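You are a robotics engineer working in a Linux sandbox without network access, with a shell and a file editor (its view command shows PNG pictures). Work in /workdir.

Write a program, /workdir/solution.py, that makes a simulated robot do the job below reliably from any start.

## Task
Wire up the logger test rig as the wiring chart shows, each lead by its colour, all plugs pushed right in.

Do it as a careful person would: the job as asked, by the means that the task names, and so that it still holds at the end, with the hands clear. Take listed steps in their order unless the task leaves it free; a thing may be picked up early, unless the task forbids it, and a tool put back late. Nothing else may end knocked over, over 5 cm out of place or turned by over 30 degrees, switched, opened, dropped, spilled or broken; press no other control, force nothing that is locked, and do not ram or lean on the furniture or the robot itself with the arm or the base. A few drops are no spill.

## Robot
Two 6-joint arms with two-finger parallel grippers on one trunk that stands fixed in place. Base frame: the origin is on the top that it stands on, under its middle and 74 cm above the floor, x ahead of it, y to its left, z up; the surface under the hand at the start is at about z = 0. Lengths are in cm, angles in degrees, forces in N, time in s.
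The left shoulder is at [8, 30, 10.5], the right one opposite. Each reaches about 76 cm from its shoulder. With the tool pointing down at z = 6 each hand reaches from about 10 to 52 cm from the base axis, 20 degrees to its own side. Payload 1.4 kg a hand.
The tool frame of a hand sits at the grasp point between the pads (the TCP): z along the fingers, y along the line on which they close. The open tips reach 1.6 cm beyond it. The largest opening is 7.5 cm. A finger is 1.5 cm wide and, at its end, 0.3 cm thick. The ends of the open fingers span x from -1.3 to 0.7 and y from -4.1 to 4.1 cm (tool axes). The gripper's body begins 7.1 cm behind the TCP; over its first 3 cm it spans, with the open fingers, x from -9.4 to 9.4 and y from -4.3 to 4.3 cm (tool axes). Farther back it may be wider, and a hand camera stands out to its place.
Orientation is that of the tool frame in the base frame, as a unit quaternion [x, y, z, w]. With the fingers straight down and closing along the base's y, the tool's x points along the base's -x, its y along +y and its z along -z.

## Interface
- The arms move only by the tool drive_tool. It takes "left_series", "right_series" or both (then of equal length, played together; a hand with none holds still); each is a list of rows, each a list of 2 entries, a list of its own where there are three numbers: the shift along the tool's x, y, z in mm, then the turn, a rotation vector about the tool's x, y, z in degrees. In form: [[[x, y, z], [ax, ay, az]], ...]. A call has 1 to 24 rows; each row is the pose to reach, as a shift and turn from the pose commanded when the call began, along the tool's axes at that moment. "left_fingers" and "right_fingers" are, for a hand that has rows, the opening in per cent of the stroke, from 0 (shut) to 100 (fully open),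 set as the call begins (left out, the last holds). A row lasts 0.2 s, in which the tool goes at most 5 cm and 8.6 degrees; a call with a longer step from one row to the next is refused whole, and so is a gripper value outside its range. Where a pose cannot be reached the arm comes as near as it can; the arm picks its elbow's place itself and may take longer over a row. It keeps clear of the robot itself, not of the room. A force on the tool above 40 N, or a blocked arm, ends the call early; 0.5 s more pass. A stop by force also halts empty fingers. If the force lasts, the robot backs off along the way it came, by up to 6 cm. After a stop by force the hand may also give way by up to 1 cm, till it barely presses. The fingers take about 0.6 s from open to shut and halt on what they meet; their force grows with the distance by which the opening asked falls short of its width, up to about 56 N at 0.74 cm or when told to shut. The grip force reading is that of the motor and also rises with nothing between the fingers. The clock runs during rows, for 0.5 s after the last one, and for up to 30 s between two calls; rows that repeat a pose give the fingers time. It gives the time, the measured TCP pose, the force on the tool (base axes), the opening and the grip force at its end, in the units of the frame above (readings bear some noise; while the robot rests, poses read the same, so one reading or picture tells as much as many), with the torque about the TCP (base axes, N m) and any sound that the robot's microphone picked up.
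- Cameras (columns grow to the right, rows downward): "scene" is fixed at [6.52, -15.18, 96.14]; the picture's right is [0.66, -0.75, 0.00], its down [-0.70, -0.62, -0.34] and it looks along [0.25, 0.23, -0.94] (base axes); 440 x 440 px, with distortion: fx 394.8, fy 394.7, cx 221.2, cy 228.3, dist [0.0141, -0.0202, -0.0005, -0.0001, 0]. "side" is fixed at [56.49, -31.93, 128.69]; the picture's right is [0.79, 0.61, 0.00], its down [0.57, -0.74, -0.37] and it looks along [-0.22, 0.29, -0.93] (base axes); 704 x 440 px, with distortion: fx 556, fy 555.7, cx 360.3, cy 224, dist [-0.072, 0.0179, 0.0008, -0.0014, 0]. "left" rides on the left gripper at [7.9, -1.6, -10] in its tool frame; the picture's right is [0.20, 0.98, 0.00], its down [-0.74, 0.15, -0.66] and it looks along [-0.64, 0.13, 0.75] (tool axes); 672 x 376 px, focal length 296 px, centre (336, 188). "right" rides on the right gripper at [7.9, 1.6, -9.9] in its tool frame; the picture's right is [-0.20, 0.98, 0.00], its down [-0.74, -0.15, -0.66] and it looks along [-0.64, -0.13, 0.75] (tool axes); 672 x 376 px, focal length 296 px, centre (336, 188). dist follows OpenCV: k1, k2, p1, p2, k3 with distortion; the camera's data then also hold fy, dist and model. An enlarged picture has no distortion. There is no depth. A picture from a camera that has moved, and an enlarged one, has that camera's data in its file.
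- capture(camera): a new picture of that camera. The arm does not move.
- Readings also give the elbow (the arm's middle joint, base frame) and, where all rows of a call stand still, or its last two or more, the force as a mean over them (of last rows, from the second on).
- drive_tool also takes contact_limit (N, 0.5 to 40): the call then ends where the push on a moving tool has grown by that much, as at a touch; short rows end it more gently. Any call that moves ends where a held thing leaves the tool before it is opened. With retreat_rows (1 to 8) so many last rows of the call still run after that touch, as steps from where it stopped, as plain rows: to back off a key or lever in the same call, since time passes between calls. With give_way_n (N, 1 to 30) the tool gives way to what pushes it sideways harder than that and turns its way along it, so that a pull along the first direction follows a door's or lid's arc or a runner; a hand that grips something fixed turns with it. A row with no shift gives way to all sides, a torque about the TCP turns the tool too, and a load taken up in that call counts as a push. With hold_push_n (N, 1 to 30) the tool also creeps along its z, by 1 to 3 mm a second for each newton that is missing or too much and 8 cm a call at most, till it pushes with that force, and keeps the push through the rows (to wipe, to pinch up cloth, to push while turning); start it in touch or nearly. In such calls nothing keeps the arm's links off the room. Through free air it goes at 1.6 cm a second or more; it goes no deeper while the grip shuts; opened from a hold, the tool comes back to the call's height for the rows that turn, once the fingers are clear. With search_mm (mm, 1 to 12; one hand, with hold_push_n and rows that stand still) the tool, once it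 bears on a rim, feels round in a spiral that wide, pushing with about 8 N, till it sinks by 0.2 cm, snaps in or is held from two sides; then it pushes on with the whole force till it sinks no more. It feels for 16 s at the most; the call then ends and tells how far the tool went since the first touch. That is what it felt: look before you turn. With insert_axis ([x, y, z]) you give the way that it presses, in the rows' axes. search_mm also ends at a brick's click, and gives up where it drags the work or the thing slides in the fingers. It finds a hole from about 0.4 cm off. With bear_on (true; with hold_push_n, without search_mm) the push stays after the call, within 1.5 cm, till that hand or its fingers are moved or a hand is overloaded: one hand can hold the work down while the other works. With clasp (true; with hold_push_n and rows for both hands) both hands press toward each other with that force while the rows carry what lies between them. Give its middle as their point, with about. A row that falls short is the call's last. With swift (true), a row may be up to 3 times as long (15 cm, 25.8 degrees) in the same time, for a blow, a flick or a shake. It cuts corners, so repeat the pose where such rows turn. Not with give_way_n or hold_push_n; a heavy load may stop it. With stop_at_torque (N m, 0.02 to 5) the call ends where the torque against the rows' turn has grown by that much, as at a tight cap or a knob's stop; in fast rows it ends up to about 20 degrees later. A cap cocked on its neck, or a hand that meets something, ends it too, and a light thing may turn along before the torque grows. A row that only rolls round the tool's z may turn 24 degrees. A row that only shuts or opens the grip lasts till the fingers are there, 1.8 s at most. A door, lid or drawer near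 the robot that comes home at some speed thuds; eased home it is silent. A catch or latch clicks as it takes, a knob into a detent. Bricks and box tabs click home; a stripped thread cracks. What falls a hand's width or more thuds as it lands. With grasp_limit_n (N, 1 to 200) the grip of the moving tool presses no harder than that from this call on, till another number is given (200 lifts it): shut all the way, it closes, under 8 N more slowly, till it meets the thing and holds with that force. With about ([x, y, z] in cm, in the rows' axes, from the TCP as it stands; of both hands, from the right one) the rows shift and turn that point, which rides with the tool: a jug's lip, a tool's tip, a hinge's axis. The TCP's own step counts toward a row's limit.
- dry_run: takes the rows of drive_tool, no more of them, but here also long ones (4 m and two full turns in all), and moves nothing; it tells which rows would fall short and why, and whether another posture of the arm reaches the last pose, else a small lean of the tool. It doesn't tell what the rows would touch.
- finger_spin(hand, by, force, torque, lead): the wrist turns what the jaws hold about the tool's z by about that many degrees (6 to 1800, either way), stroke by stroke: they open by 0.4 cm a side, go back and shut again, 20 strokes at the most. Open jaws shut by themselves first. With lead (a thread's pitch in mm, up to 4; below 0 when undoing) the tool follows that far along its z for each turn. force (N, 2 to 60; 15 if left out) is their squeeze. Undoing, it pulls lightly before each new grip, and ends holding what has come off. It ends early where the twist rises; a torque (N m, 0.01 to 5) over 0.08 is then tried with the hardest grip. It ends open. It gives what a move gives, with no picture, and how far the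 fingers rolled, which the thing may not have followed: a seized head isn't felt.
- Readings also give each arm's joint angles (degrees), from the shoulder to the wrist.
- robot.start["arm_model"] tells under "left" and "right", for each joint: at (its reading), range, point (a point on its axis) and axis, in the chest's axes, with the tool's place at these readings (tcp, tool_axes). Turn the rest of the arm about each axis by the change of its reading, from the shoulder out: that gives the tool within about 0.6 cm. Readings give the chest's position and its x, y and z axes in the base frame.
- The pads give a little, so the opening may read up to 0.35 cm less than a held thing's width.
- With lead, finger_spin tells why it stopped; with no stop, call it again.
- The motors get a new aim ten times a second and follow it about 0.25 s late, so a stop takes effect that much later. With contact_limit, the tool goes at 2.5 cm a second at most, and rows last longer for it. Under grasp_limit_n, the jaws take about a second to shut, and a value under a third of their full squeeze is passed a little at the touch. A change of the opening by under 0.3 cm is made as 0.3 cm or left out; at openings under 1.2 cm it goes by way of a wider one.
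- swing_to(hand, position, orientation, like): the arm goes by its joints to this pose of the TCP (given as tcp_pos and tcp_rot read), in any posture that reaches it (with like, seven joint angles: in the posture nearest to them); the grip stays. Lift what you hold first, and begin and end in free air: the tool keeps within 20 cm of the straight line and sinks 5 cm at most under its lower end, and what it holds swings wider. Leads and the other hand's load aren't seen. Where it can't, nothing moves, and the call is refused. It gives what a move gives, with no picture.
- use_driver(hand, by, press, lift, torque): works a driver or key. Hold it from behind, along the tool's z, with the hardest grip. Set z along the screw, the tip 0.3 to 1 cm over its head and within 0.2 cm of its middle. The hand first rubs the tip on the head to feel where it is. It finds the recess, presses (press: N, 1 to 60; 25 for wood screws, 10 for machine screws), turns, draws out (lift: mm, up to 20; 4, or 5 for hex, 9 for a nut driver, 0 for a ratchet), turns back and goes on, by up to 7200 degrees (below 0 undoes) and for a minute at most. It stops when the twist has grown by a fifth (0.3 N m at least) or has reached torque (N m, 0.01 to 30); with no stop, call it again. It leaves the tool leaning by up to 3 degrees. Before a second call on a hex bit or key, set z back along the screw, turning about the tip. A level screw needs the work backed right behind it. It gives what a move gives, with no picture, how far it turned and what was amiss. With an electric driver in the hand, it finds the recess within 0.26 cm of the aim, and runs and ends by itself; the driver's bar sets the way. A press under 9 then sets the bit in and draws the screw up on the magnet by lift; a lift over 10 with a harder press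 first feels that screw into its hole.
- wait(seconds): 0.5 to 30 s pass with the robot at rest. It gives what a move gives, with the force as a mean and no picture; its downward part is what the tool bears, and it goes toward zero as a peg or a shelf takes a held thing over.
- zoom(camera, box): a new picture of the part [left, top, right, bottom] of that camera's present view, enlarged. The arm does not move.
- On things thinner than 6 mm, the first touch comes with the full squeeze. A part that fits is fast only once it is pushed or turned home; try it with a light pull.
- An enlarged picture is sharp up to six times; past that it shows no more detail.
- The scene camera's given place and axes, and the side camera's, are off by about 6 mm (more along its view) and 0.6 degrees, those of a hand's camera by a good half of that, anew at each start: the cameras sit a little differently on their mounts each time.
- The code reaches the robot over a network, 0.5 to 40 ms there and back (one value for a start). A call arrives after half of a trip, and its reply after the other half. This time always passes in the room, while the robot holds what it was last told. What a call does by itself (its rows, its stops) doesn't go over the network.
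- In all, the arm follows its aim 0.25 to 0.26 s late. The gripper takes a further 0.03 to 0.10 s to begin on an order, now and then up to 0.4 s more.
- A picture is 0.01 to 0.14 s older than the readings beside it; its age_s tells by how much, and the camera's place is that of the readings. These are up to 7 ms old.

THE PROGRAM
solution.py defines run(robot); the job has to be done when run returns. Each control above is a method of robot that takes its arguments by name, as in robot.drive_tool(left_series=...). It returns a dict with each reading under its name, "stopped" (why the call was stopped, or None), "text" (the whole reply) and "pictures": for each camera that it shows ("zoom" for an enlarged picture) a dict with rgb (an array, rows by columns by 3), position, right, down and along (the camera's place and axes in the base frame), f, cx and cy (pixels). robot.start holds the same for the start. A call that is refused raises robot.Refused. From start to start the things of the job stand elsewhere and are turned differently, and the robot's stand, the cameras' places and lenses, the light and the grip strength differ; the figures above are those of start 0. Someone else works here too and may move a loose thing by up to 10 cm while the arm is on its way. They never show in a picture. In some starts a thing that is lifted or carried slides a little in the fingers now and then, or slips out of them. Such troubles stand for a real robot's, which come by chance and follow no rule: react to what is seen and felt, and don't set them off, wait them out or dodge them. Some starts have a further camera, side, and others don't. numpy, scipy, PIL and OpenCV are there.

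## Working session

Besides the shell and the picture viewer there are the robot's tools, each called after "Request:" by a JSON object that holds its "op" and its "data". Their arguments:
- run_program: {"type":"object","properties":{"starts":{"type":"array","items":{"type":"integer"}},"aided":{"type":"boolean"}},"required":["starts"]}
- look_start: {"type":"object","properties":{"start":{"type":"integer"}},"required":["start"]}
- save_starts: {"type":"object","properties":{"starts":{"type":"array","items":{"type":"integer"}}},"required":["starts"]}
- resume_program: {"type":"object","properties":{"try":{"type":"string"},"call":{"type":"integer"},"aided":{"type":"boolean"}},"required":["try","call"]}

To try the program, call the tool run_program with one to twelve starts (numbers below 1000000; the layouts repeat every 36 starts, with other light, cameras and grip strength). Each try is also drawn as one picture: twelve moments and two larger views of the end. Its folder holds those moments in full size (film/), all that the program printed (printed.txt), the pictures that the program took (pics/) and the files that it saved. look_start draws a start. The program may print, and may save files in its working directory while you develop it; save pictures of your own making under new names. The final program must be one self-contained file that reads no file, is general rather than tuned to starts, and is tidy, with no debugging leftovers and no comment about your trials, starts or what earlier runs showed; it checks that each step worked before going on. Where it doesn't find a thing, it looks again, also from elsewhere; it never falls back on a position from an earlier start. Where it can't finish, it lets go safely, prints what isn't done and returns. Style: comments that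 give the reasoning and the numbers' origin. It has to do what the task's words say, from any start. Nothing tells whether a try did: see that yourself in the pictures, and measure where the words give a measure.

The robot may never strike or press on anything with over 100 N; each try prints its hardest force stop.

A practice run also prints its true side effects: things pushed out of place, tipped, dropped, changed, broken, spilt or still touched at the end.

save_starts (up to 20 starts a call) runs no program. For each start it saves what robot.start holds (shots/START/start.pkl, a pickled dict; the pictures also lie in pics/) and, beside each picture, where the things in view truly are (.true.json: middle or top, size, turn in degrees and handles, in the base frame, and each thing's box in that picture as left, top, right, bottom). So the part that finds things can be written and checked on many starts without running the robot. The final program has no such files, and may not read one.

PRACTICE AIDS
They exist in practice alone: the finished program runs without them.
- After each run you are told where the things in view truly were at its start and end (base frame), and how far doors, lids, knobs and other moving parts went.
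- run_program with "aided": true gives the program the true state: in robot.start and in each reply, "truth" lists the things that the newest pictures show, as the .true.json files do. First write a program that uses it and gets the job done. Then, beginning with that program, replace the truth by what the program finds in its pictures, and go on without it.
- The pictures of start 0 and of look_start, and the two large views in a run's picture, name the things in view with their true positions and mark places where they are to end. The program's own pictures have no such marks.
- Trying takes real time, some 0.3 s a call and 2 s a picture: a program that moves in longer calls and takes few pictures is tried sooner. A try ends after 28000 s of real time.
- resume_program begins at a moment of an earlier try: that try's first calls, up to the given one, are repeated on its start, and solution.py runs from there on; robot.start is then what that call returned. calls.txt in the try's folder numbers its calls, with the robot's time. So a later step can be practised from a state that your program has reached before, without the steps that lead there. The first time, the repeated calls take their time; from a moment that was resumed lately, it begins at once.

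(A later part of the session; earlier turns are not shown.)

Request:
{"op": "run_program", "data": {"starts": [321,213,249,105,289,264,276,277,279,280,281,259], "aided": true}}

```text
start 321: the program ran to its end; ended at 915 s after 861 calls; force stops 0; side effects: none; picture: runs/055_start321/film.png
truly, at the start (base frame, cm): red patch lead middle [19.8, 18.1, 0.5]; red patch plug middle [29.8, 20.1, 0.6], turned 105.0 degrees; red patch plug middle [29.7, 16.6, 0.6], turned 77.0 degrees; black patch lead middle [20.9, 0.6, 0.3]; black patch plug middle [31.4, 1.2, 0.6], turned -98.0 degrees; black patch plug middle [30.9, -2.8, 0.6], turned -98.0 degrees; blue patch lead middle [21.8, 25.3, 0.3]; blue patch plug middle [32.1, 27.6, 0.6], turned -89.0 degrees; blue patch plug middle [32.2, 23.6, 0.6], turned -89.0 degrees; yellow patch lead middle [24.2, 8.0, 0.3]; yellow patch plug middle [34.3, 10.4, 0.6], turned -90.0 degrees; yellow patch plug middle [34.7, 6.4, 0.6], turned -88.0 degrees; green patch lead middle [19.4, -26.3, 0.3]; green patch plug middle [29.9, -26.3, 0.6], turned -101.0 degrees; green patch plug middle [29.2, -30.3, 0.6], turned -101.0 degrees; orange patch lead middle [21.0, -9.4, 0.3]
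truly, at the end (base frame, cm): red patch lead middle [30.6, 13.9, 3.4]; red patch plug middle [38.1, 23.6, 4.6], turned 93.0 degrees; red patch plug middle [38.8, 5.2, 4.6], turned 92.0 degrees; black patch lead middle [30.2, 8.9, 2.6]; black patch plug middle [38.2, 20.2, 4.6], turned -87.0 degrees; black patch plug middle [38.9, 1.8, 4.6], turned -88.0 degrees; blue patch lead middle [30.6, 6.1, 3.1]; blue patch plug middle [39.0, -1.6, 4.6], turned -88.0 degrees; blue patch plug middle [38.4, 14.4, 4.6], turned -88.0 degrees; yellow patch lead middle [30.0, 4.0, 2.5]; yellow patch plug middle [38.5, 11.0, 4.6], turned -88.0 degrees; yellow patch plug middle [39.1, -5.0, 4.6], turned -89.0 degrees; green patch lead middle [31.5, -16.7, 3.3]; green patch plug middle [39.9, -24.4, 4.6], turned -88.0 degrees; green patch plug middle [39.3, -8.4, 4.6], turned -87.0 degrees; orange patch lead middle [29.6, -16.7, 2.8]
All 14 plugs are right in.

start 213: the program ran to its end; ended at 921 s after 843 calls; force stops 0; side effects: none; picture: runs/055_start213/film.png
truly, at the start (base frame, cm): red patch lead middle [19.8, 18.1, 0.5]; red patch plug middle [29.8, 20.1, 0.6], turned 105.0 degrees; red patch plug middle [29.7, 16.6, 0.6], turned 77.0 degrees; black patch lead middle [20.9, 0.6, 0.3]; black patch plug middle [31.4, 1.2, 0.6], turned -98.0 degrees; black patch plug middle [30.9, -2.8, 0.6], turned -98.0 degrees; blue patch lead middle [21.8, 25.3, 0.3]; blue patch plug middle [32.1, 27.6, 0.6], turned -89.0 degrees; blue patch plug middle [32.2, 23.6, 0.6], turned -89.0 degrees; yellow patch lead middle [24.2, 8.0, 0.3]; yellow patch plug middle [34.3, 10.4, 0.6], turned -90.0 degrees; yellow patch plug middle [34.7, 6.4, 0.6],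 turned -88.0 degrees; green patch lead middle [19.4, -26.3, 0.3]; green patch plug middle [29.9, -26.3, 0.6], turned -101.0 degrees; green patch plug middle [29.2, -30.3, 0.6], turned -101.0 degrees; orange patch lead middle [21.0, -9.4, 0.3]
truly, at the end (base frame, cm): red patch lead middle [30.6, 13.9, 3.4]; red patch plug middle [38.1, 23.6, 4.6], turned 92.0 degrees; red patch plug middle [38.8, 5.2, 4.6], turned 92.0 degrees; black patch lead middle [30.2, 8.8, 2.7]; black patch plug middle [38.2, 20.2, 4.6], turned -87.0 degrees; black patch plug middle [38.9, 1.8, 4.6], turned -88.0 degrees; blue patch lead middle [30.6, 6.1, 3.3]; blue patch plug middle [39.0, -1.6, 4.6], turned -88.0 degrees; blue patch plug middle [38.4, 14.4, 4.6], turned -87.0 degrees; yellow patch lead middle [30.0, 4.0, 2.5]; yellow patch plug middle [38.5, 11.0, 4.6], turned -88.0 degrees; yellow patch plug middle [39.1, -5.0, 4.6], turned -89.0 degrees; green patch lead middle [31.5, -16.7, 3.2]; green patch plug middle [39.9, -24.4, 4.6], turned -88.0 degrees; green patch plug middle [39.3, -8.4, 4.6], turned -88.0 degrees; orange patch lead middle [29.7, -16.8, 2.7]
All 14 plugs are right in.

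start 249: the program ran to its end; ended at 891 s after 844 calls; force stops 0; side effects: none; picture: runs/055_start249/film.png
truly, at the start (base frame, cm): red patch lead middle [19.8, 18.1, 0.5]; red patch plug middle [29.8, 20.1, 0.6], turned 105.0 degrees; red patch plug middle [29.7, 16.6, 0.6], turned 77.0 degrees; black patch lead middle [20.9, 0.6, 0.3]; black patch plug middle [31.4, 1.2, 0.6], turned -98.0 degrees; black patch plug middle [30.9, -2.8, 0.6], turned -98.0 degrees; blue patch lead middle [21.8, 25.3, 0.3]; blue patch plug middle [32.1, 27.6, 0.6], turned -89.0 degrees; blue patch plug middle [32.2, 23.6, 0.6], turned -89.0 degrees; yellow patch lead middle [24.2, 8.0, 0.3]; yellow patch plug middle [34.3, 10.4, 0.6], turned -90.0 degrees; yellow patch plug middle [34.7, 6.4, 0.6], turned -88.0 degrees; green patch lead middle [19.4, -26.3, 0.3]; green patch plug middle [29.9, -26.3, 0.6], turned -101.0 degrees; green patch plug middle [29.2, -30.3, 0.6], turned -101.0 degrees; orange patch lead middle [21.0, -9.4, 0.3]
truly, at the end (base frame, cm): red patch lead middle [30.5, 13.8, 3.4]; red patch plug middle [38.1, 23.6, 4.6], turned 92.0 degrees; red patch plug middle [38.7, 5.2, 4.6], turned 92.0 degrees; black patch lead middle [30.2, 8.8, 2.7]; black patch plug middle [38.2, 20.2, 4.6], turned -87.0 degrees; black patch plug middle [38.9, 1.8, 4.6], turned -88.0 degrees; blue patch lead middle [30.6, 6.1, 3.2]; blue patch plug middle [39.0, -1.6, 4.6], turned -88.0 degrees; blue patch plug middle [38.4, 14.4, 4.6], turned -88.0 degrees; yellow patch lead middle [30.0, 4.0, 2.5]; yellow patch plug middle [38.5, 11.0, 4.6], turned -88.0 degrees; yellow patch plug middle [39.1, -5.0, 4.6], turned -89.0 degrees; green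 patch lead middle [31.8, -16.9, 2.9]; green patch plug middle [39.8, -24.4, 4.6], turned -88.0 degrees; green patch plug middle [39.3, -8.4, 4.6], turned -87.0 degrees; orange patch lead middle [29.6, -16.8, 2.9]
All 14 plugs are right in.

start 105: the program ran to its end; ended at 943 s after 863 calls; force stops 0; side effects: none; picture: runs/055_start105/film.png
truly, at the start (base frame, cm): red patch lead middle [19.8, 18.1, 0.5]; red patch plug middle [29.8, 20.1, 0.6], turned 105.0 degrees; red patch plug middle [29.7, 16.6, 0.6], turned 77.0 degrees; black patch lead middle [20.9, 0.6, 0.3]; black patch plug middle [31.4, 1.2, 0.6], turned -98.0 degrees; black patch plug middle [30.9, -2.8, 0.6], turned -98.0 degrees; blue patch lead middle [21.8, 25.3, 0.3]; blue patch plug middle [32.1, 27.6, 0.6], turned -89.0 degrees; blue patch plug middle [32.2, 23.6, 0.6], turned -89.0 degrees; yellow patch lead middle [24.2, 8.0, 0.3]; yellow patch plug middle [34.3, 10.4, 0.6], turned -90.0 degrees; yellow patch plug middle [34.7, 6.4, 0.6], turned -88.0 degrees; green patch lead middle [19.4, -26.3, 0.3]; green patch plug middle [29.9, -26.3, 0.6], turned -101.0 degrees; green patch plug middle [29.2, -30.3, 0.6], turned -101.0 degrees; orange patch lead middle [21.0, -9.4, 0.3]
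truly, at the end (base frame, cm): red patch lead middle [30.5, 13.8, 3.4]; red patch plug middle [38.1, 23.6, 4.6], turned 92.0 degrees; red patch plug middle [38.7, 5.2, 4.6], turned 91.0 degrees; black patch lead middle [30.2, 8.8, 2.6]; black patch plug middle [38.2, 20.2, 4.6], turned -87.0 degrees; black patch plug middle [38.9, 1.8, 4.6], turned -88.0 degrees; blue patch lead middle [30.6, 6.1, 3.3]; blue patch plug middle [39.0, -1.6, 4.6], turned -88.0 degrees; blue patch plug middle [38.4, 14.4, 4.6], turned -88.0 degrees; yellow patch lead middle [30.0, 4.0, 2.5]; yellow patch plug middle [38.5, 11.0, 4.6], turned -88.0 degrees; yellow patch plug middle [39.1, -5.0, 4.6], turned -89.0 degrees; green patch lead middle [31.9, -16.7, 2.9]; green patch plug middle [39.9, -24.4, 4.6], turned -88.0 degrees; green patch plug middle [39.3, -8.4, 4.6], turned -87.0 degrees; orange patch lead middle [29.7, -16.8, 2.5]
All 14 plugs are right in.

start 289: the program ran to its end; ended at 1346 s after 1247 calls; force stops 0; side effects: none; picture: runs/055_start289/film.png
truly, at the start (base frame, cm): red patch lead middle [19.5, 20.0, 0.3]; red patch plug middle [29.9, 19.1, 0.6], turned -106.0 degrees; red patch plug middle [28.8, 15.3, 0.6], turned -106.0 degrees; black patch lead middle [22.6, 1.3, 0.4]; black patch plug middle [33.1, 2.1, 0.6], turned -92.0 degrees; black patch plug middle [32.7, -1.8, 0.6], turned -98.0 degrees; blue patch lead middle [23.7, 30.2, 0.3]; blue patch plug middle [34.2, 29.3, 0.6], turned -106.0 degrees; blue patch plug middle [33.1, 25.5, 0.6], turned -106.0 degrees; yellow patch lead middle [19.3, 6.0, 0.4]; yellow patch plug middle [28.8, 10.5, 0.6], turned -74.0 degrees; yellow patch plug middle [29.7, 6.6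, 0.6], turned -79.0 degrees; green patch lead middle [22.3, -33.7, 0.3]; green patch plug middle [30.1, -27.0, 0.6], turned -54.0 degrees; green patch plug middle [32.4, -30.2, 0.6], turned -54.0 degrees; orange patch lead middle [19.9, -9.8, 0.3]
truly, at the end (base frame, cm): red patch lead middle [31.2, 17.1, 2.5]; red patch plug middle [40.1, 26.4, 4.6], turned -90.0 degrees; red patch plug middle [40.1, 8.0, 4.6], turned -90.0 degrees; black patch lead middle [31.7, 11.8, 4.2]; black patch plug middle [40.1, 4.6, 4.6], turned -90.0 degrees; black patch plug middle [40.1, 22.9, 4.6], turned 91.0 degrees; blue patch lead middle [32.4, 9.3, 2.6]; blue patch plug middle [40.1, 1.2, 4.6], turned -90.0 degrees; blue patch plug middle [40.1, 17.2, 4.6], turned -90.0 degrees; yellow patch lead middle [30.8, 5.7, 2.4]; yellow patch plug middle [40.1, 13.8, 4.6], turned -90.0 degrees; yellow patch plug middle [40.1, -2.2, 4.6], turned -90.0 degrees; green patch lead middle [31.9, -13.8, 3.2]; green patch plug middle [40.0, -21.6, 4.6], turned -90.0 degrees; green patch plug middle [40.0, -5.6, 4.6], turned -89.0 degrees; orange patch lead middle [30.2, -12.6, 2.7]
Setback with yellow: a lead has caught on the pin
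Setback with yellow: a lead has caught on the pin
Setback with yellow: a lead has caught on the pin
Setback with black: the plug lies where no hand gets at it
Setback with black: the plug lies where no hand gets at it
All 14 plugs are right in.

start 264: the program ran to its end; ended at 1018 s after 951 calls; force stops 0; side effects: none; picture: runs/055_start264/film.png
truly, at the start (base frame, cm): red patch lead middle [23.9, 32.5, 0.4]; red patch plug middle [34.4, 33.8, 0.6], turned -92.0 degrees; red patch plug middle [33.9, 29.8, 0.6], turned -95.0 degrees; black patch lead middle [29.0, 14.0, 0.3]; black patch plug middle [39.4, 15.7, 0.6], turned -92.0 degrees; black patch plug middle [39.3, 11.7, 0.6], turned -92.0 degrees; blue patch lead middle [27.2, 44.7, 0.3]; blue patch plug middle [37.5, 46.9, 0.6], turned -89.0 degrees; blue patch plug middle [37.5, 42.9, 0.6], turned -89.0 degrees; yellow patch lead middle [27.3, 26.3, 0.4]; yellow patch plug middle [37.3, 24.1, 0.6], turned -112.0 degrees; yellow patch plug middle [36.2, 20.2, 0.6], turned -113.0 degrees; green patch lead middle [23.6, -10.2, 0.3]; green patch plug middle [33.9, -7.8, 0.6], turned -88.0 degrees; green patch plug middle [34.0, -11.8, 0.6], turned -88.0 degrees; orange patch lead middle [28.9, 6.6, 0.3]
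truly, at the end (base frame, cm): red patch lead middle [34.0, 30.8, 2.8]; red patch plug middle [42.8, 40.8, 4.6], turned -89.0 degrees; red patch plug middle [42.9, 22.4, 4.6], turned -90.0 degrees; black patch lead middle [35.4, 28.4, 3.3]; black patch plug middle [42.9, 19.0, 4.6], turned -90.0 degrees; black patch plug middle [42.8, 37.4, 4.6], turned -89.0 degrees; blue patch lead middle [34.7, 23.6, 3.3]; blue patch plug middle [42.9, 15.6, 4.6], turned -90.0 degrees; blue patch plug middle [42.8, 31.6, 4.6], turned -89.0 degrees; yellow patch lead middle [34.4, 21.5, 2.5]; yellow patch plug middle [42.9, 28.2, 4.6], turned -89.0 degrees; yellow patch plug middle [42.9, 12.3, 4.6], turned -91.0 degrees; green patch lead middle [34.8, 0.6, 2.9]; green patch plug middle [43.1, -7.2, 4.6], turned -90.0 degrees; green patch plug middle [43.0, 8.8, 4.6], turned -89.0 degrees; orange patch lead middle [33.2, 2.0, 2.7]
Setback with yellow: the plug has moved
All 14 plugs are right in.

start 276: the program ran to its end; ended at 944 s after 870 calls; force stops 0; side effects: none; picture: runs/055_start276/film.png
truly, at the start (base frame, cm): red patch lead middle [18.8, 15.2, 0.3]; red patch plug middle [28.7, 18.6, 0.6], turned -82.0 degrees; red patch plug middle [29.2, 14.6, 0.6], turned -82.0 degrees; black patch lead middle [25.3, -2.8, 0.3]; black patch plug middle [35.1, 0.8, 0.6], turned -81.0 degrees; black patch plug middle [35.8, -3.1, 0.6], turned -81.0 degrees; blue patch lead middle [20.2, 31.4, 0.3]; blue patch plug middle [30.7, 30.7, 0.6], turned -105.0 degrees; blue patch plug middle [29.7, 26.8, 0.6], turned -105.0 degrees; yellow patch lead middle [25.0, 7.4, 0.3]; yellow patch plug middle [35.3, 9.2, 0.6], turned -91.0 degrees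; yellow patch plug middle [35.2, 5.2, 0.6], turned -91.0 degrees; green patch lead middle [24.5, -27.0, 0.3]; green patch plug middle [34.0, -22.5, 0.6], turned -76.0 degrees; green patch plug middle [35.0, -26.4, 0.6], turned -76.0 degrees; orange patch lead middle [23.8, -9.1, 0.3]
truly, at the end (base frame, cm): red patch lead middle [31.0, 17.0, 2.6]; red patch plug middle [39.6, 25.5, 4.6], turned -89.0 degrees; red patch plug middle [39.7, 7.1, 4.6], turned -90.0 degrees; black patch lead middle [32.6, 12.6, 3.0]; black patch plug middle [39.6, 22.1, 4.6], turned -89.0 degrees; black patch plug middle [39.7, 3.7, 4.6], turned -90.0 degrees; blue patch lead middle [31.6, 8.3, 3.2]; blue patch plug middle [39.7, 0.3, 4.6], turned -90.0 degrees; blue patch plug middle [39.6, 16.3, 4.6], turned -89.0 degrees; yellow patch lead middle [30.6, 5.7, 2.3]; yellow patch plug middle [39.6, 12.9, 4.6], turned -90.0 degrees; yellow patch plug middle [39.7, -3.1, 4.6], turned -90.0 degrees; green patch lead middle [30.5, -15.1, 2.8]; green patch plug middle [39.8, -6.5, 4.6], turned -89.0 degrees; green patch plug middle [39.9, -22.5, 4.6], turned -90.0 degrees; orange patch lead middle [29.9, -14.7, 2.5]
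All 14 plugs are right in.

start 277: the program ran to its end; ended at 981 s after 926 calls; force stops 0; side effects: none; picture: runs/055_start277/film.png
truly, at the start (base frame, cm): red patch lead middle [27.9, 22.1, 0.3]; red patch plug middle [38.0, 25.0, 0.6], turned -85.0 degrees; red patch plug middle [38.4, 21.0, 0.6], turned -85.0 degrees; black patch lead middle [25.2, 8.7, 0.3]; black patch plug middle [35.5, 6.7, 0.6], turned -108.0 degrees; black patch plug middle [34.0, 3.0, 0.6], turned -113.0 degrees; blue patch lead middle [36.9, 31.0, 0.3]; blue patch plug middle [44.6, 38.2, 0.6], turned -58.0 degrees; blue patch plug middle [46.7, 34.8, 0.6], turned -58.0 degrees; yellow patch lead middle [25.9, 16.1, 0.3]; yellow patch plug middle [36.2, 17.5, 0.6], turned -89.0 degrees; yellow patch plug middle [36.1, 13.6, 0.6], turned -95.0 degrees; green patch lead middle [19.2, -16.8, 0.3]; green patch plug middle [29.7, -15.9, 0.6], turned -96.0 degrees; green patch plug middle [29.2, -19.9, 0.6], turned -96.0 degrees; orange patch lead middle [27.3, -3.6, 0.3]
truly, at the end (base frame, cm): red patch lead middle [35.8, 18.7, 2.6]; red patch plug middle [44.9, 27.5, 4.6], turned -91.0 degrees; red patch plug middle [44.4, 9.2, 4.6], turned -92.0 degrees; black patch lead middle [37.2, 15.2, 2.9]; black patch plug middle [44.4, 5.8, 4.6], turned -92.0 degrees; black patch plug middle [44.8, 24.1, 4.6], turned -91.0 degrees; blue patch lead middle [36.2, 10.7, 3.4]; blue patch plug middle [44.3, 2.4, 4.6], turned -92.0 degrees; blue patch plug middle [44.7, 18.3, 4.6], turned -91.0 degrees; yellow patch lead middle [35.1, 7.2, 2.4]; yellow patch plug middle [44.6, 14.9, 4.6], turned -91.0 degrees; yellow patch plug middle [44.2, -1.0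, 4.6], turned -92.0 degrees; green patch lead middle [34.5, -12.1, 2.9]; green patch plug middle [44.1, -4.5, 4.6], turned -91.0 degrees; green patch plug middle [43.7, -20.4, 4.6], turned -92.0 degrees; orange patch lead middle [34.0, -12.2, 2.4]
All 14 plugs are right in.

start 279: the program ran to its end; ended at 987 s after 906 calls; force stops 0; side effects: none; picture: runs/055_start279/film.png
truly, at the start (base frame, cm): red patch lead middle [20.6, 18.7, 0.3]; red patch plug middle [31.1, 19.8, 0.6], turned -95.0 degrees; red patch plug middle [30.7, 15.8, 0.6], turned -95.0 degrees; black patch lead middle [23.0, 3.1, 0.3]; black patch plug middle [33.5, 2.5, 0.6], turned -104.0 degrees; black patch plug middle [32.6, -1.4, 0.6], turned -104.0 degrees; blue patch lead middle [22.3, 30.0, 0.3]; blue patch plug middle [32.7, 31.2, 0.6], turned -95.0 degrees; blue patch plug middle [32.4, 27.2, 0.6], turned -95.0 degrees; yellow patch lead middle [22.6, 9.5, 0.3]; yellow patch plug middle [32.8, 11.7, 0.6], turned -89.0 degrees; yellow patch plug middle [32.9, 7.7, 0.6], turned -89.0 degrees; green patch lead middle [21.0, -29.2, 0.3]; green patch plug middle [30.2, -24.1, 0.6], turned -72.0 degrees; green patch plug middle [31.4, -28.0, 0.6], turned -72.0 degrees; orange patch lead middle [22.1, -4.1, 0.3]
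truly, at the end (base frame, cm): red patch lead middle [29.0, 13.5, 2.5]; red patch plug middle [37.6, 22.4, 4.6], turned -89.0 degrees; red patch plug middle [38.0, 4.0, 4.6], turned -89.0 degrees; black patch lead middle [30.5, 9.5, 2.9]; black patch plug middle [38.0, 0.6, 4.6], turned -89.0 degrees; black patch plug middle [37.7, 19.0, 4.6], turned -88.0 degrees; blue patch lead middle [29.8, 5.1, 3.2]; blue patch plug middle [38.1, -2.8, 4.6], turned -89.0 degrees; blue patch plug middle [37.8, 13.2, 4.6], turned -89.0 degrees; yellow patch lead middle [28.8, 2.8, 2.6]; yellow patch plug middle [37.9, 9.8, 4.6], turned -89.0 degrees; yellow patch plug middle [38.2, -6.2, 4.6], turned -89.0 degrees; green patch lead middle [30.1, -19.6, 3.1]; green patch plug middle [38.2, -9.6, 4.6], turned -89.0 degrees; green patch plug middle [38.5, -25.6, 4.6], turned -89.0 degrees; orange patch lead middle [30.1, -19.5, 3.3]
All 14 plugs are right in.

start 280: the program ran to its end; ended at 889 s after 850 calls; force stops 0; side effects: none; picture: runs/055_start280/film.png
truly, at the start (base frame, cm): red patch lead middle [22.5, 14.7, 0.3]; red patch plug middle [32.6, 17.7, 0.6], turned -85.0 degrees; red patch plug middle [32.9, 13.7, 0.6], turned -85.0 degrees; black patch lead middle [19.2, -1.4, 0.3]; black patch plug middle [29.0, 2.2, 0.6], turned -81.0 degrees; black patch plug middle [29.7, -1.7, 0.6], turned -81.0 degrees; blue patch lead middle [18.5, 29.1, 0.3]; blue patch plug middle [29.0, 27.6, 0.6], turned -110.0 degrees; blue patch plug middle [27.6, 23.8, 0.6], turned -110.0 degrees; yellow patch lead middle [23.9, 8.4, 0.3]; yellow patch plug middle [34.1, 10.4, 0.6], turned -90.0 degrees; yellow patch plug middle [34.1, 6.4, 0.6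], turned -90.0 degrees; green patch lead middle [23.1, -28.9, 0.3]; green patch plug middle [33.1, -25.5, 0.6], turned -82.0 degrees; green patch plug middle [33.6, -29.5, 0.6], turned -82.0 degrees; orange patch lead middle [22.1, -7.4, 0.3]
truly, at the end (base frame, cm): red patch lead middle [29.8, 16.2, 2.8]; red patch plug middle [38.7, 26.5, 4.6], turned -91.0 degrees; red patch plug middle [38.3, 8.1, 4.6], turned -91.0 degrees; black patch lead middle [29.6, 13.8, 2.2]; black patch plug middle [38.6, 23.1, 4.6], turned -91.0 degrees; black patch plug middle [38.3, 4.7, 4.6], turned -92.0 degrees; blue patch lead middle [30.0, 9.7, 3.9]; blue patch plug middle [38.2, 1.3, 4.6], turned -92.0 degrees; blue patch plug middle [38.5, 17.3, 4.6], turned -91.0 degrees; yellow patch lead middle [30.7, 7.4, 3.1]; yellow patch plug middle [38.1, -2.1, 4.6], turned -92.0 degrees; yellow patch plug middle [38.4, 13.9, 4.6], turned -91.0 degrees; green patch lead middle [29.4, -13.7, 2.9]; green patch plug middle [37.7, -21.5, 4.6], turned -92.0 degrees; green patch plug middle [38.1, -5.5, 4.6], turned -90.0 degrees; orange patch lead middle [28.0, -12.5, 2.6]
Setback with blue: a pose was out of reach
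All 14 plugs are right in.

start 281: the program ran to its end; ended at 1223 s after 1141 calls; force stops 0; side effects: none; picture: runs/055_start281/film.png
truly, at the start (base frame, cm): red patch lead middle [29.5, 16.5, 0.3]; red patch plug middle [39.9, 18.1, 0.6], turned -93.0 degrees; red patch plug middle [39.7, 14.1, 0.6], turned -93.0 degrees; black patch lead middle [28.6, 0.9, 0.3]; black patch plug middle [39.1, 1.0, 0.6], turned -101.0 degrees; black patch plug middle [38.4, -2.9, 0.6], turned -101.0 degrees; blue patch lead middle [31.7, 36.0, 0.3]; blue patch plug middle [41.8, 33.0, 0.6], turned -118.0 degrees; blue patch plug middle [39.9, 29.4, 0.6], turned -118.0 degrees; yellow patch lead middle [29.3, 10.6, 0.3]; yellow patch plug middle [39.8, 10.1, 0.6], turned -104.0 degrees; yellow patch plug middle [38.8, 6.2, 0.6], turned -104.0 degrees; green patch lead middle [27.0, -24.0, 0.4]; green patch plug middle [37.6, -24.9, 0.6], turned -105.0 degrees; green patch plug middle [36.4, -28.6, 0.6], turned -102.0 degrees; orange patch lead middle [27.3, -10.4, 0.3]
truly, at the end (base frame, cm): red patch lead middle [35.9, 14.3, 2.4]; red patch plug middle [45.0, 23.2, 4.6], turned -92.0 degrees; red patch plug middle [44.4, 4.8, 4.6], turned -92.0 degrees; black patch lead middle [41.2, 5.4, 4.4]; black patch plug middle [44.9, 19.7, 4.6], turned -88.0 degrees; black patch plug middle [44.3, 1.4, 4.6], turned -90.0 degrees; blue patch lead middle [36.3, 6.3, 3.3]; blue patch plug middle [44.2, -2.0, 4.6], turned -92.0 degrees; blue patch plug middle [44.7, 14.0, 4.6], turned -92.0 degrees; yellow patch lead middle [38.3, 3.5, 2.7]; yellow patch plug middle [44.6, 10.6, 4.5], turned -93.0 degrees; yellow patch plug middle [44.1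, -5.3, 4.6], turned -95.0 degrees; green patch lead middle [36.8, -16.2, 4.6]; green patch plug middle [43.5, -24.8, 4.6], turned 88.0 degrees; green patch plug middle [44.0, -8.8, 4.6], turned 90.0 degrees; orange patch lead middle [34.8, -16.4, 2.3]
All 14 plugs are right in.

start 259: the program ran to its end; ended at 924 s after 854 calls; force stops 0; side effects: none; picture: runs/055_start259/film.png
truly, at the start (base frame, cm): red patch lead middle [22.3, 29.3, 0.3]; red patch plug middle [32.6, 28.2, 0.6], turned -104.0 degrees; red patch plug middle [31.6, 24.5, 0.6], turned -107.0 degrees; black patch lead middle [30.2, 11.2, 0.3]; black patch plug middle [40.8, 11.4, 0.6], turned -99.0 degrees; black patch plug middle [40.0, 7.4, 0.6], turned -104.0 degrees; blue patch lead middle [20.2, 34.3, 0.4]; blue patch plug middle [30.5, 36.2, 0.6], turned -89.0 degrees; blue patch plug middle [30.6, 32.3, 0.6], turned -94.0 degrees; yellow patch lead middle [29.4, 15.2, 0.3]; yellow patch plug middle [38.7, 19.6, 0.6], turned -77.0 degrees; yellow patch plug middle [40.1, 15.8, 0.6], turned -81.0 degrees; green patch lead middle [21.7, -8.6, 0.3]; green patch plug middle [32.1, -7.1, 0.6], turned -93.0 degrees; green patch plug middle [31.9, -11.1, 0.6], turned -93.0 degrees; orange patch lead middle [30.5, 0.4, 0.3]
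truly, at the end (base frame, cm): red patch lead middle [36.0, 31.3, 2.4]; red patch plug middle [44.7, 40.7, 4.6], turned -89.0 degrees; red patch plug middle [44.9, 22.3, 4.6], turned -90.0 degrees; black patch lead middle [36.6, 26.1, 3.0]; black patch plug middle [45.0, 18.9, 4.6], turned -89.0 degrees; black patch plug middle [44.8, 37.3, 4.6], turned -89.0 degrees; blue patch lead middle [35.7, 24.0, 2.5]; blue patch plug middle [44.8, 31.5, 4.6], turned -89.0 degrees; blue patch plug middle [45.0, 15.5, 4.6], turned -90.0 degrees; yellow patch lead middle [36.2, 21.6, 2.5]; yellow patch plug middle [44.9, 28.1, 4.6], turned -89.0 degrees; yellow patch plug middle [45.1, 12.1, 4.6], turned -90.0 degrees; green patch lead middle [35.8, 0.0, 2.9]; green patch plug middle [45.1, 8.7, 4.6], turned -89.0 degrees; green patch plug middle [45.3, -7.3, 4.6], turned -89.0 degrees; orange patch lead middle [35.3, 0.6, 2.5]
All 14 plugs are right in.
```

```bash
cd /workdir/dev; cat fin.sh; cat s2.sh; ls /workdir; ls /workdir/tries 2>/dev/null | tail -20
```

```text
#!/bin/bash
# the final file: no recorder, no note() lines
cd /workdir/dev; cat p1_base.py p2_arm.py p3_rig.py p4_see.py p5_grip.py p6_job.py | grep -vE '^\s*note\(' > ${1:-../solution.py}
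python3 lint.py ${1:-../solution.py}
#!/bin/bash
for d in ../runs/$1_start*; do echo "== $(basename $d) $(awk '/ inspect /{if ($6>0.55 && $5<1.255 && $7>0.4) s=s" "$3"_"$4":"$5} END{print substr(s,1,150)}' $d/notes.txt)"; grep -E " (TROUBLE|untangle|knotted|MISS|slid)| round (1[0-3]|[0-9])$" $d/notes.txt | sed -e 's/  */ /g' | cut -c1-100 | head -14; done
dev
pics
runs
shots
solution.py
start0
```

```bash
cd /workdir/dev; ./s2.sh 055; ls ../runs | tail -14; ls ../runs/055_start281
```

```text
== 055_start105 
== 055_start213 
== 055_start249 
== 055_start259 
== 055_start264 
344 TROUBLE yellow the plug has moved
== 055_start276 
== 055_start277 
539 MISS 1.08 0.00 [-12.68 -3.54 12.5 ]
== 055_start279 
== 055_start280  LOGGER_PWR:1.25
688 TROUBLE blue a pose was out of reach
== 055_start281  LOGGER_SCL:1.25 SUPPLY_GND:1.23 SUPPLY_GND:1.23 SENSOR_SCL:1.23 SENSOR_SCL:1.24 SENSOR_SCL:1.24 LOGGER_GND:1.25 LOGGER_GND:1.22 LOGGER_SCL:1.22 LOGGE
985 round 10
== 055_start289 
462 TROUBLE yellow a lead has caught on the pin
539 TROUBLE yellow a lead has caught on the pin
619 TROUBLE yellow a lead has caught on the pin
1038 TROUBLE black the plug lies where no hand gets at it
1058 TROUBLE black the plug lies where no hand gets at it
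1071 untangle LOGGER GND -16 1
== 055_start321  LOGGER_SCL:0.78 LOGGER_SCL:0.76 LOGGER_SCL:0.78
054_start286
054_start321
055_start105
055_start213
055_start249
055_start259
055_start264
055_start276
055_start277
055_start279
055_start280
055_start281
055_start289
055_start321
calls.txt
film
film.png
log.pkl
notes.txt
pics
printed.txt
solution.py
```

```bash
cd /workdir/dev; cat ../runs/055_start281/printed.txt | tail -20; grep -E " (inspect|round|TROUBLE|seat|redo|loosen)" ../runs/055_start281/notes.txt | sed -e 's/  */ /g' | cut -c1-140 | tail -70; ls ../runs/055_start281/film
```

```text
All 14 plugs are right in.
671 inspect LOGGER SCL 1.25 0.78 1.00
674 inspect LOGGER SCL 1.26 0.75 1.00
729 inspect LOGGER PWR 1.32 0.81 1.00
784 inspect SUPPLY PWR 1.31 0.80 1.00
841 inspect SENSOR SDA 1.33 0.83 1.00
914 inspect LOGGER SDA 1.32 0.88 1.00
918 inspect SUPPLY PWR 1.31 0.78 1.00
921 inspect SUPPLY GND 1.23 0.77 0.97
924 inspect SUPPLY GND 1.23 0.72 0.98
927 inspect SUPPLY GND 1.26 0.82 0.97
930 inspect SENSOR SDA 1.33 0.82 1.00
933 inspect SENSOR SCL 1.23 0.73 1.00
936 inspect SENSOR SCL 1.24 0.77 1.00
939 inspect SENSOR SCL 1.24 0.78 0.99
942 inspect LOGGER PWR 1.32 0.83 1.00
945 inspect LOGGER GND 1.27 0.81 0.97
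948 inspect LOGGER GND 1.25 0.77 0.95
951 inspect LOGGER GND 1.22 0.79 0.98
955 inspect LOGGER SDA 1.32 0.89 1.00
958 inspect LOGGER SCL 1.22 0.75 1.00
961 inspect LOGGER SCL 1.19 0.75 1.00
964 inspect LOGGER SCL 1.22 0.75 1.00
967 inspect LOGGER TX 1.29 0.76 1.00
970 inspect LOGGER RX 1.28 0.75 1.00
973 inspect LOGGER PPS 1.30 0.78 0.97
976 inspect RECEIVER TX 1.28 0.77 1.00
979 inspect RECEIVER RX 1.27 0.78 1.00
982 inspect RECEIVER RX 1.28 0.83 1.00
985 inspect RECEIVER PPS 1.28 0.78 0.98
985 round 10
989 inspect SUPPLY GND 1.25 0.77 0.97
992 inspect SUPPLY GND 1.25 0.70 0.98
995 inspect SUPPLY GND 1.26 0.85 0.97
998 inspect LOGGER GND 1.27 0.82 0.97
1001 inspect SENSOR SCL 1.24 0.72 1.00
1004 inspect SENSOR SCL 1.24 0.76 1.00
1007 inspect SENSOR SCL 1.23 0.78 0.99
1023 inspect LOGGER SCL 1.23 0.78 1.00
1026 inspect LOGGER SCL 1.19 0.74 1.00
1029 inspect LOGGER SCL 1.22 0.75 1.00
1042 inspect SENSOR SCL 1.22 0.73 1.00
1045 inspect SENSOR SCL 1.24 0.75 1.00
1048 inspect SENSOR SCL 1.21 0.75 0.99
1063 inspect LOGGER SCL 1.24 0.79 1.00
1066 inspect LOGGER SCL 1.24 0.77 1.00
1069 inspect LOGGER SCL 1.24 0.75 1.00
1073 inspect SENSOR SCL 1.23 0.72 1.00
1076 inspect SENSOR SCL 1.23 0.76 1.00
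1079 inspect SENSOR SCL 1.21 0.76 0.99
1082 inspect SUPPLY PWR 1.30 0.80 1.00
1085 inspect SUPPLY GND 1.25 0.77 0.96
1088 inspect SUPPLY GND 1.23 0.71 0.98
1091 inspect SUPPLY GND 1.27 0.83 0.97
1094 inspect SENSOR SDA 1.32 0.79 1.00
1097 inspect SENSOR SCL 1.23 0.71 1.00
1100 inspect SENSOR SCL 1.24 0.76 1.00
1103 inspect SENSOR SCL 1.22 0.76 0.99
1106 inspect LOGGER PWR 1.33 0.84 1.00
1109 inspect LOGGER GND 1.28 0.82 0.97
1113 inspect LOGGER SDA 1.32 0.89 1.00
1116 inspect LOGGER SCL 1.24 0.80 1.00
1119 inspect LOGGER SCL 1.24 0.76 1.00
1122 inspect LOGGER SCL 1.24 0.76 1.00
1125 inspect LOGGER TX 1.30 0.76 1.00
1128 inspect LOGGER RX 1.28 0.77 1.00
1131 inspect LOGGER PPS 1.29 0.80 0.97
1134 inspect RECEIVER TX 1.28 0.76 1.00
1137 inspect RECEIVER RX 1.28 0.78 1.00
1140 inspect RECEIVER PPS 1.29 0.79 0.98
1140 round 14
00_0s.png
01_47s.png
02_94s.png
03_134s.png
04_209s.png
05_291s.png
06_445s.png
07_611s.png
08_757s.png
09_886s.png
10_1092s.png
11_1223s.png
```

View /workdir/runs/055_start281/film.png

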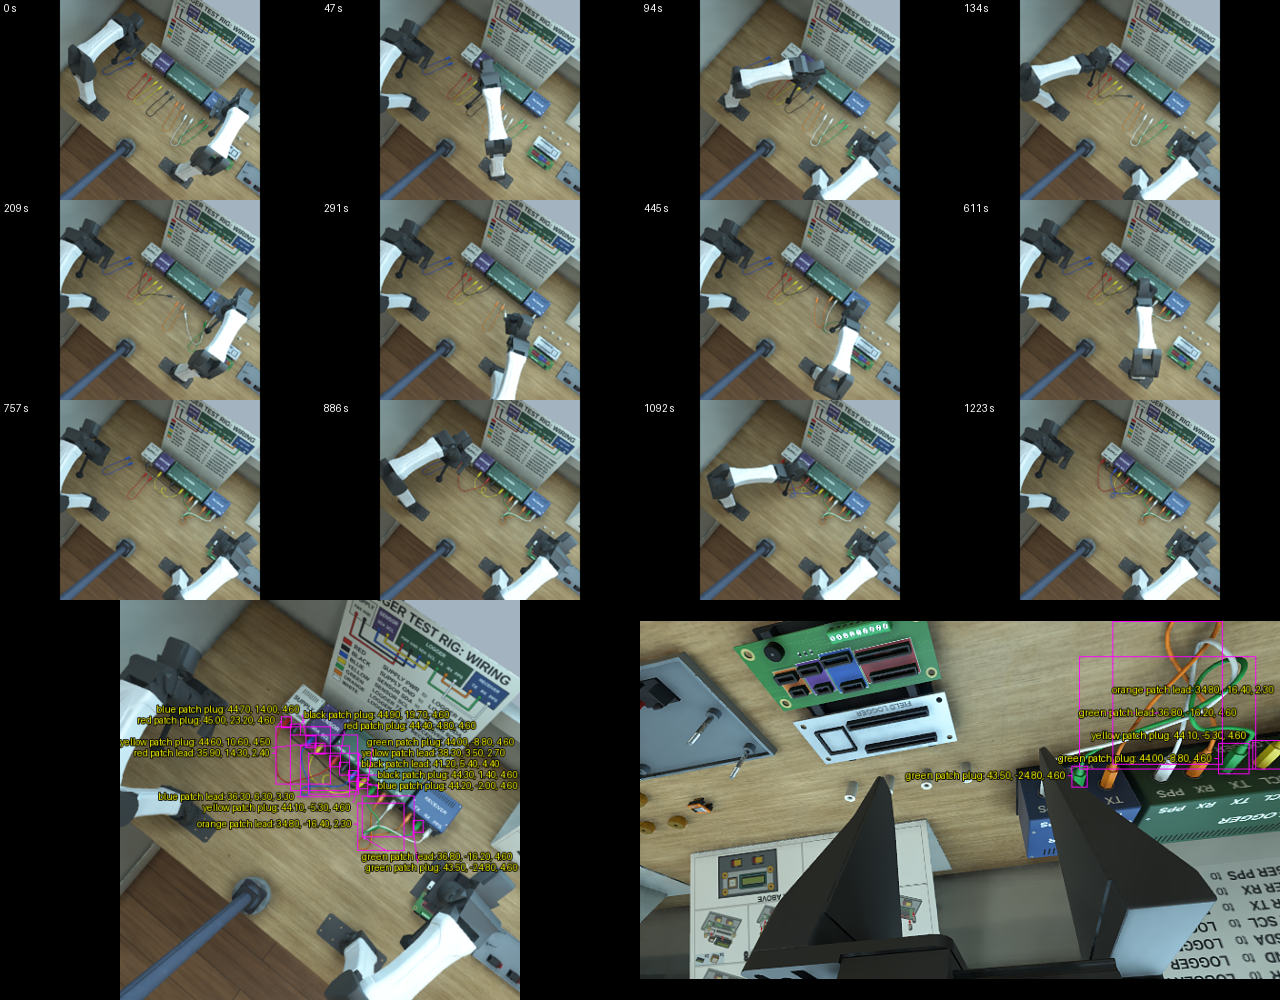

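```bash
cd /workdir/dev; cat > t_end.py <<'E'
import pickle,sys,numpy as np
L=pickle.load(open(f'../runs/{sys.argv[1]}/log.pkl','rb'))
print(type(L),len(L))
e=L[-1]
print(type(e), [type(x) for x in e] if isinstance(e,(list,tuple)) else e.keys())
E
python3 t_end.py 055_start281; grep -n "truth" *.py | head -20; sed -n 1,80p p6_job.py
```

```text
<class 'dict'> 4
new_src.py:967:    """Fits a plug from one guess after the other, till the edges agree as they do only for the truth."""
p4_see.py:308:    """Fits a plug from one guess after the other, till the edges agree as they do only for the truth."""
sfm.py:16:        for th in l['truth']:
t_dims.py:26:        for th in v.truth:
t_dims2.py:45:    for th in V[0].truth:
t_k.py:13:print({k:v for k,v in D['log'][-2][2].items() if k not in('truth',)})
x1.py:15:    plugs=[t for t in robot.start['truth'] if t['name']=='red patch plug']
x1.py:18:        r=robot.capture(camera='left'); plugs=[t for t in r['truth'] if t['name']=='red patch plug' and t['centre'][2]<2]


# ---------------------------------------------------------------------------------------------
# The job
# ---------------------------------------------------------------------------------------------

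SAFE_Z = 12.5       # with the tool this high, the fingers and a held plug pass over the rig
CARRY_Z = 7.5       # a plug carried this high passes over those in the sockets, and over their leads
NEAREST_X = -3.5    # no nearer to the rig with an upright hand, or its toe meets the chart behind


class Job:
    def __init__(self, robot):
        self.robot = robot
        # A fit that breaks down on a useless picture is a failed step like any other.
        self.mishaps = (Trouble, robot.Refused, np.linalg.LinAlgError, cv2.error)
        self.filled = set()     # sockets with a plug in them
        self.home = set()       # those whose plug was seen to be right in
        self.arms = [Arm(robot, name, self.filled) for name in HANDS]
        self.arm = None         # the one at work; the other waits at the side
        self.held = None        # pose of the held plug in the tool's frame
        self.trail = []         # the tool's poses since it gripped a loose plug
        self.places = {}        # colour: its loose plugs, as last seen
        self.looped = set()     # leads whose plugs changed sides on the way to their sockets
        self.doubted = []       # things that looked like plugs from afar only
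        self.tried = []         # (socket, where its plug lay, the grip) for each time a hand went for one
        self.failures = collections.Counter()       # colour: failed steps since one of its plugs went in
        self.pushes = collections.Counter()         # socket: how often its plug had to be pushed once more
        self.strays = 0         # close views in a row in which a socket was not where it should be
        self.snags = []         # where a held plug was meant to be when a lead held the hand back

    # -- getting about

    def use(self, arm):
        if self.arm is not arm:
            self.park()
            self.arm = arm
        return arm

    def park(self):
        if self.arm:
            self.travel(self.arm.base @ pose([27, 36 * self.arm.side, 17], tool_axes(0, 10)))
        self.arm = None

    def travel(self, target, opening=None):
        """Takes the empty hand to a pose by way of a safe height."""
        tool = self.arm.tool
        ends = [shifted(T, [0, 0, SAFE_Z - T[2, 3]]) for T in (tool, target) if T[2, 3] < SAFE_Z]
        self.arm.move(*ends, target, opening=opening)

    def nearer_arms(self, y):
        return sorted(self.arms, key=lambda arm: -arm.side * (y - arm.base[1, 3]))

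    def look_at(self, point, width, back=2.5, aside=0, height=SAFE_Z, arms=None):
        """A whole picture and one `width` cm wide of a point, with the hand `back` behind and `aside` of it.

        Gives None if no arm gets there.
        """
        position = [min(point[0] - back, NEAREST_X), point[1] + aside, height]
        # The camera looks past the fingertips at the bench under them; it sees farther ahead by leaning.
        tilt = int(np.clip(1.6 * (point[0] - position[0]), 4, 30))
        for arm in arms or self.nearer_arms(point[1]):
            target = arm.leaning(position, tilt=tilt)
            if target is not None:
                self.use(arm)
                self.travel(target, WIDE_OPEN)
                whole, enlarged = arm.look(), arm.zoom(np.array(point), width)
                enlarged.T = whole.T @ inv(whole.read) @ enlarged.read      # as the landmarks tell it
                return whole, enlarged
        return None

    # -- looking round

    def find_rig(self, arm, other):
        """Looks along the rig's front from high up, from several places if need be."""
        arm.errors[Arm.BASE] = other.errors[Arm.BASE]
        arm.move(shifted(arm.tool, [-4, 0, 3]))
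        middle = 3 * bool(other.calibration.count)
        for x, y, z in ((-16, 7, 20), (-18, 0, 18), (-20, 14, 18), (-13, 3, 21), (-24, 7, 18)):
            target = arm.leaning([x, middle + y * arm.side, z], tilt=25)Traceback (most recent call last):
  File "/workdir/dev/t_end.py", line 4, in <module>
    e=L[-1]
      ~^^^^
KeyError: -1
```

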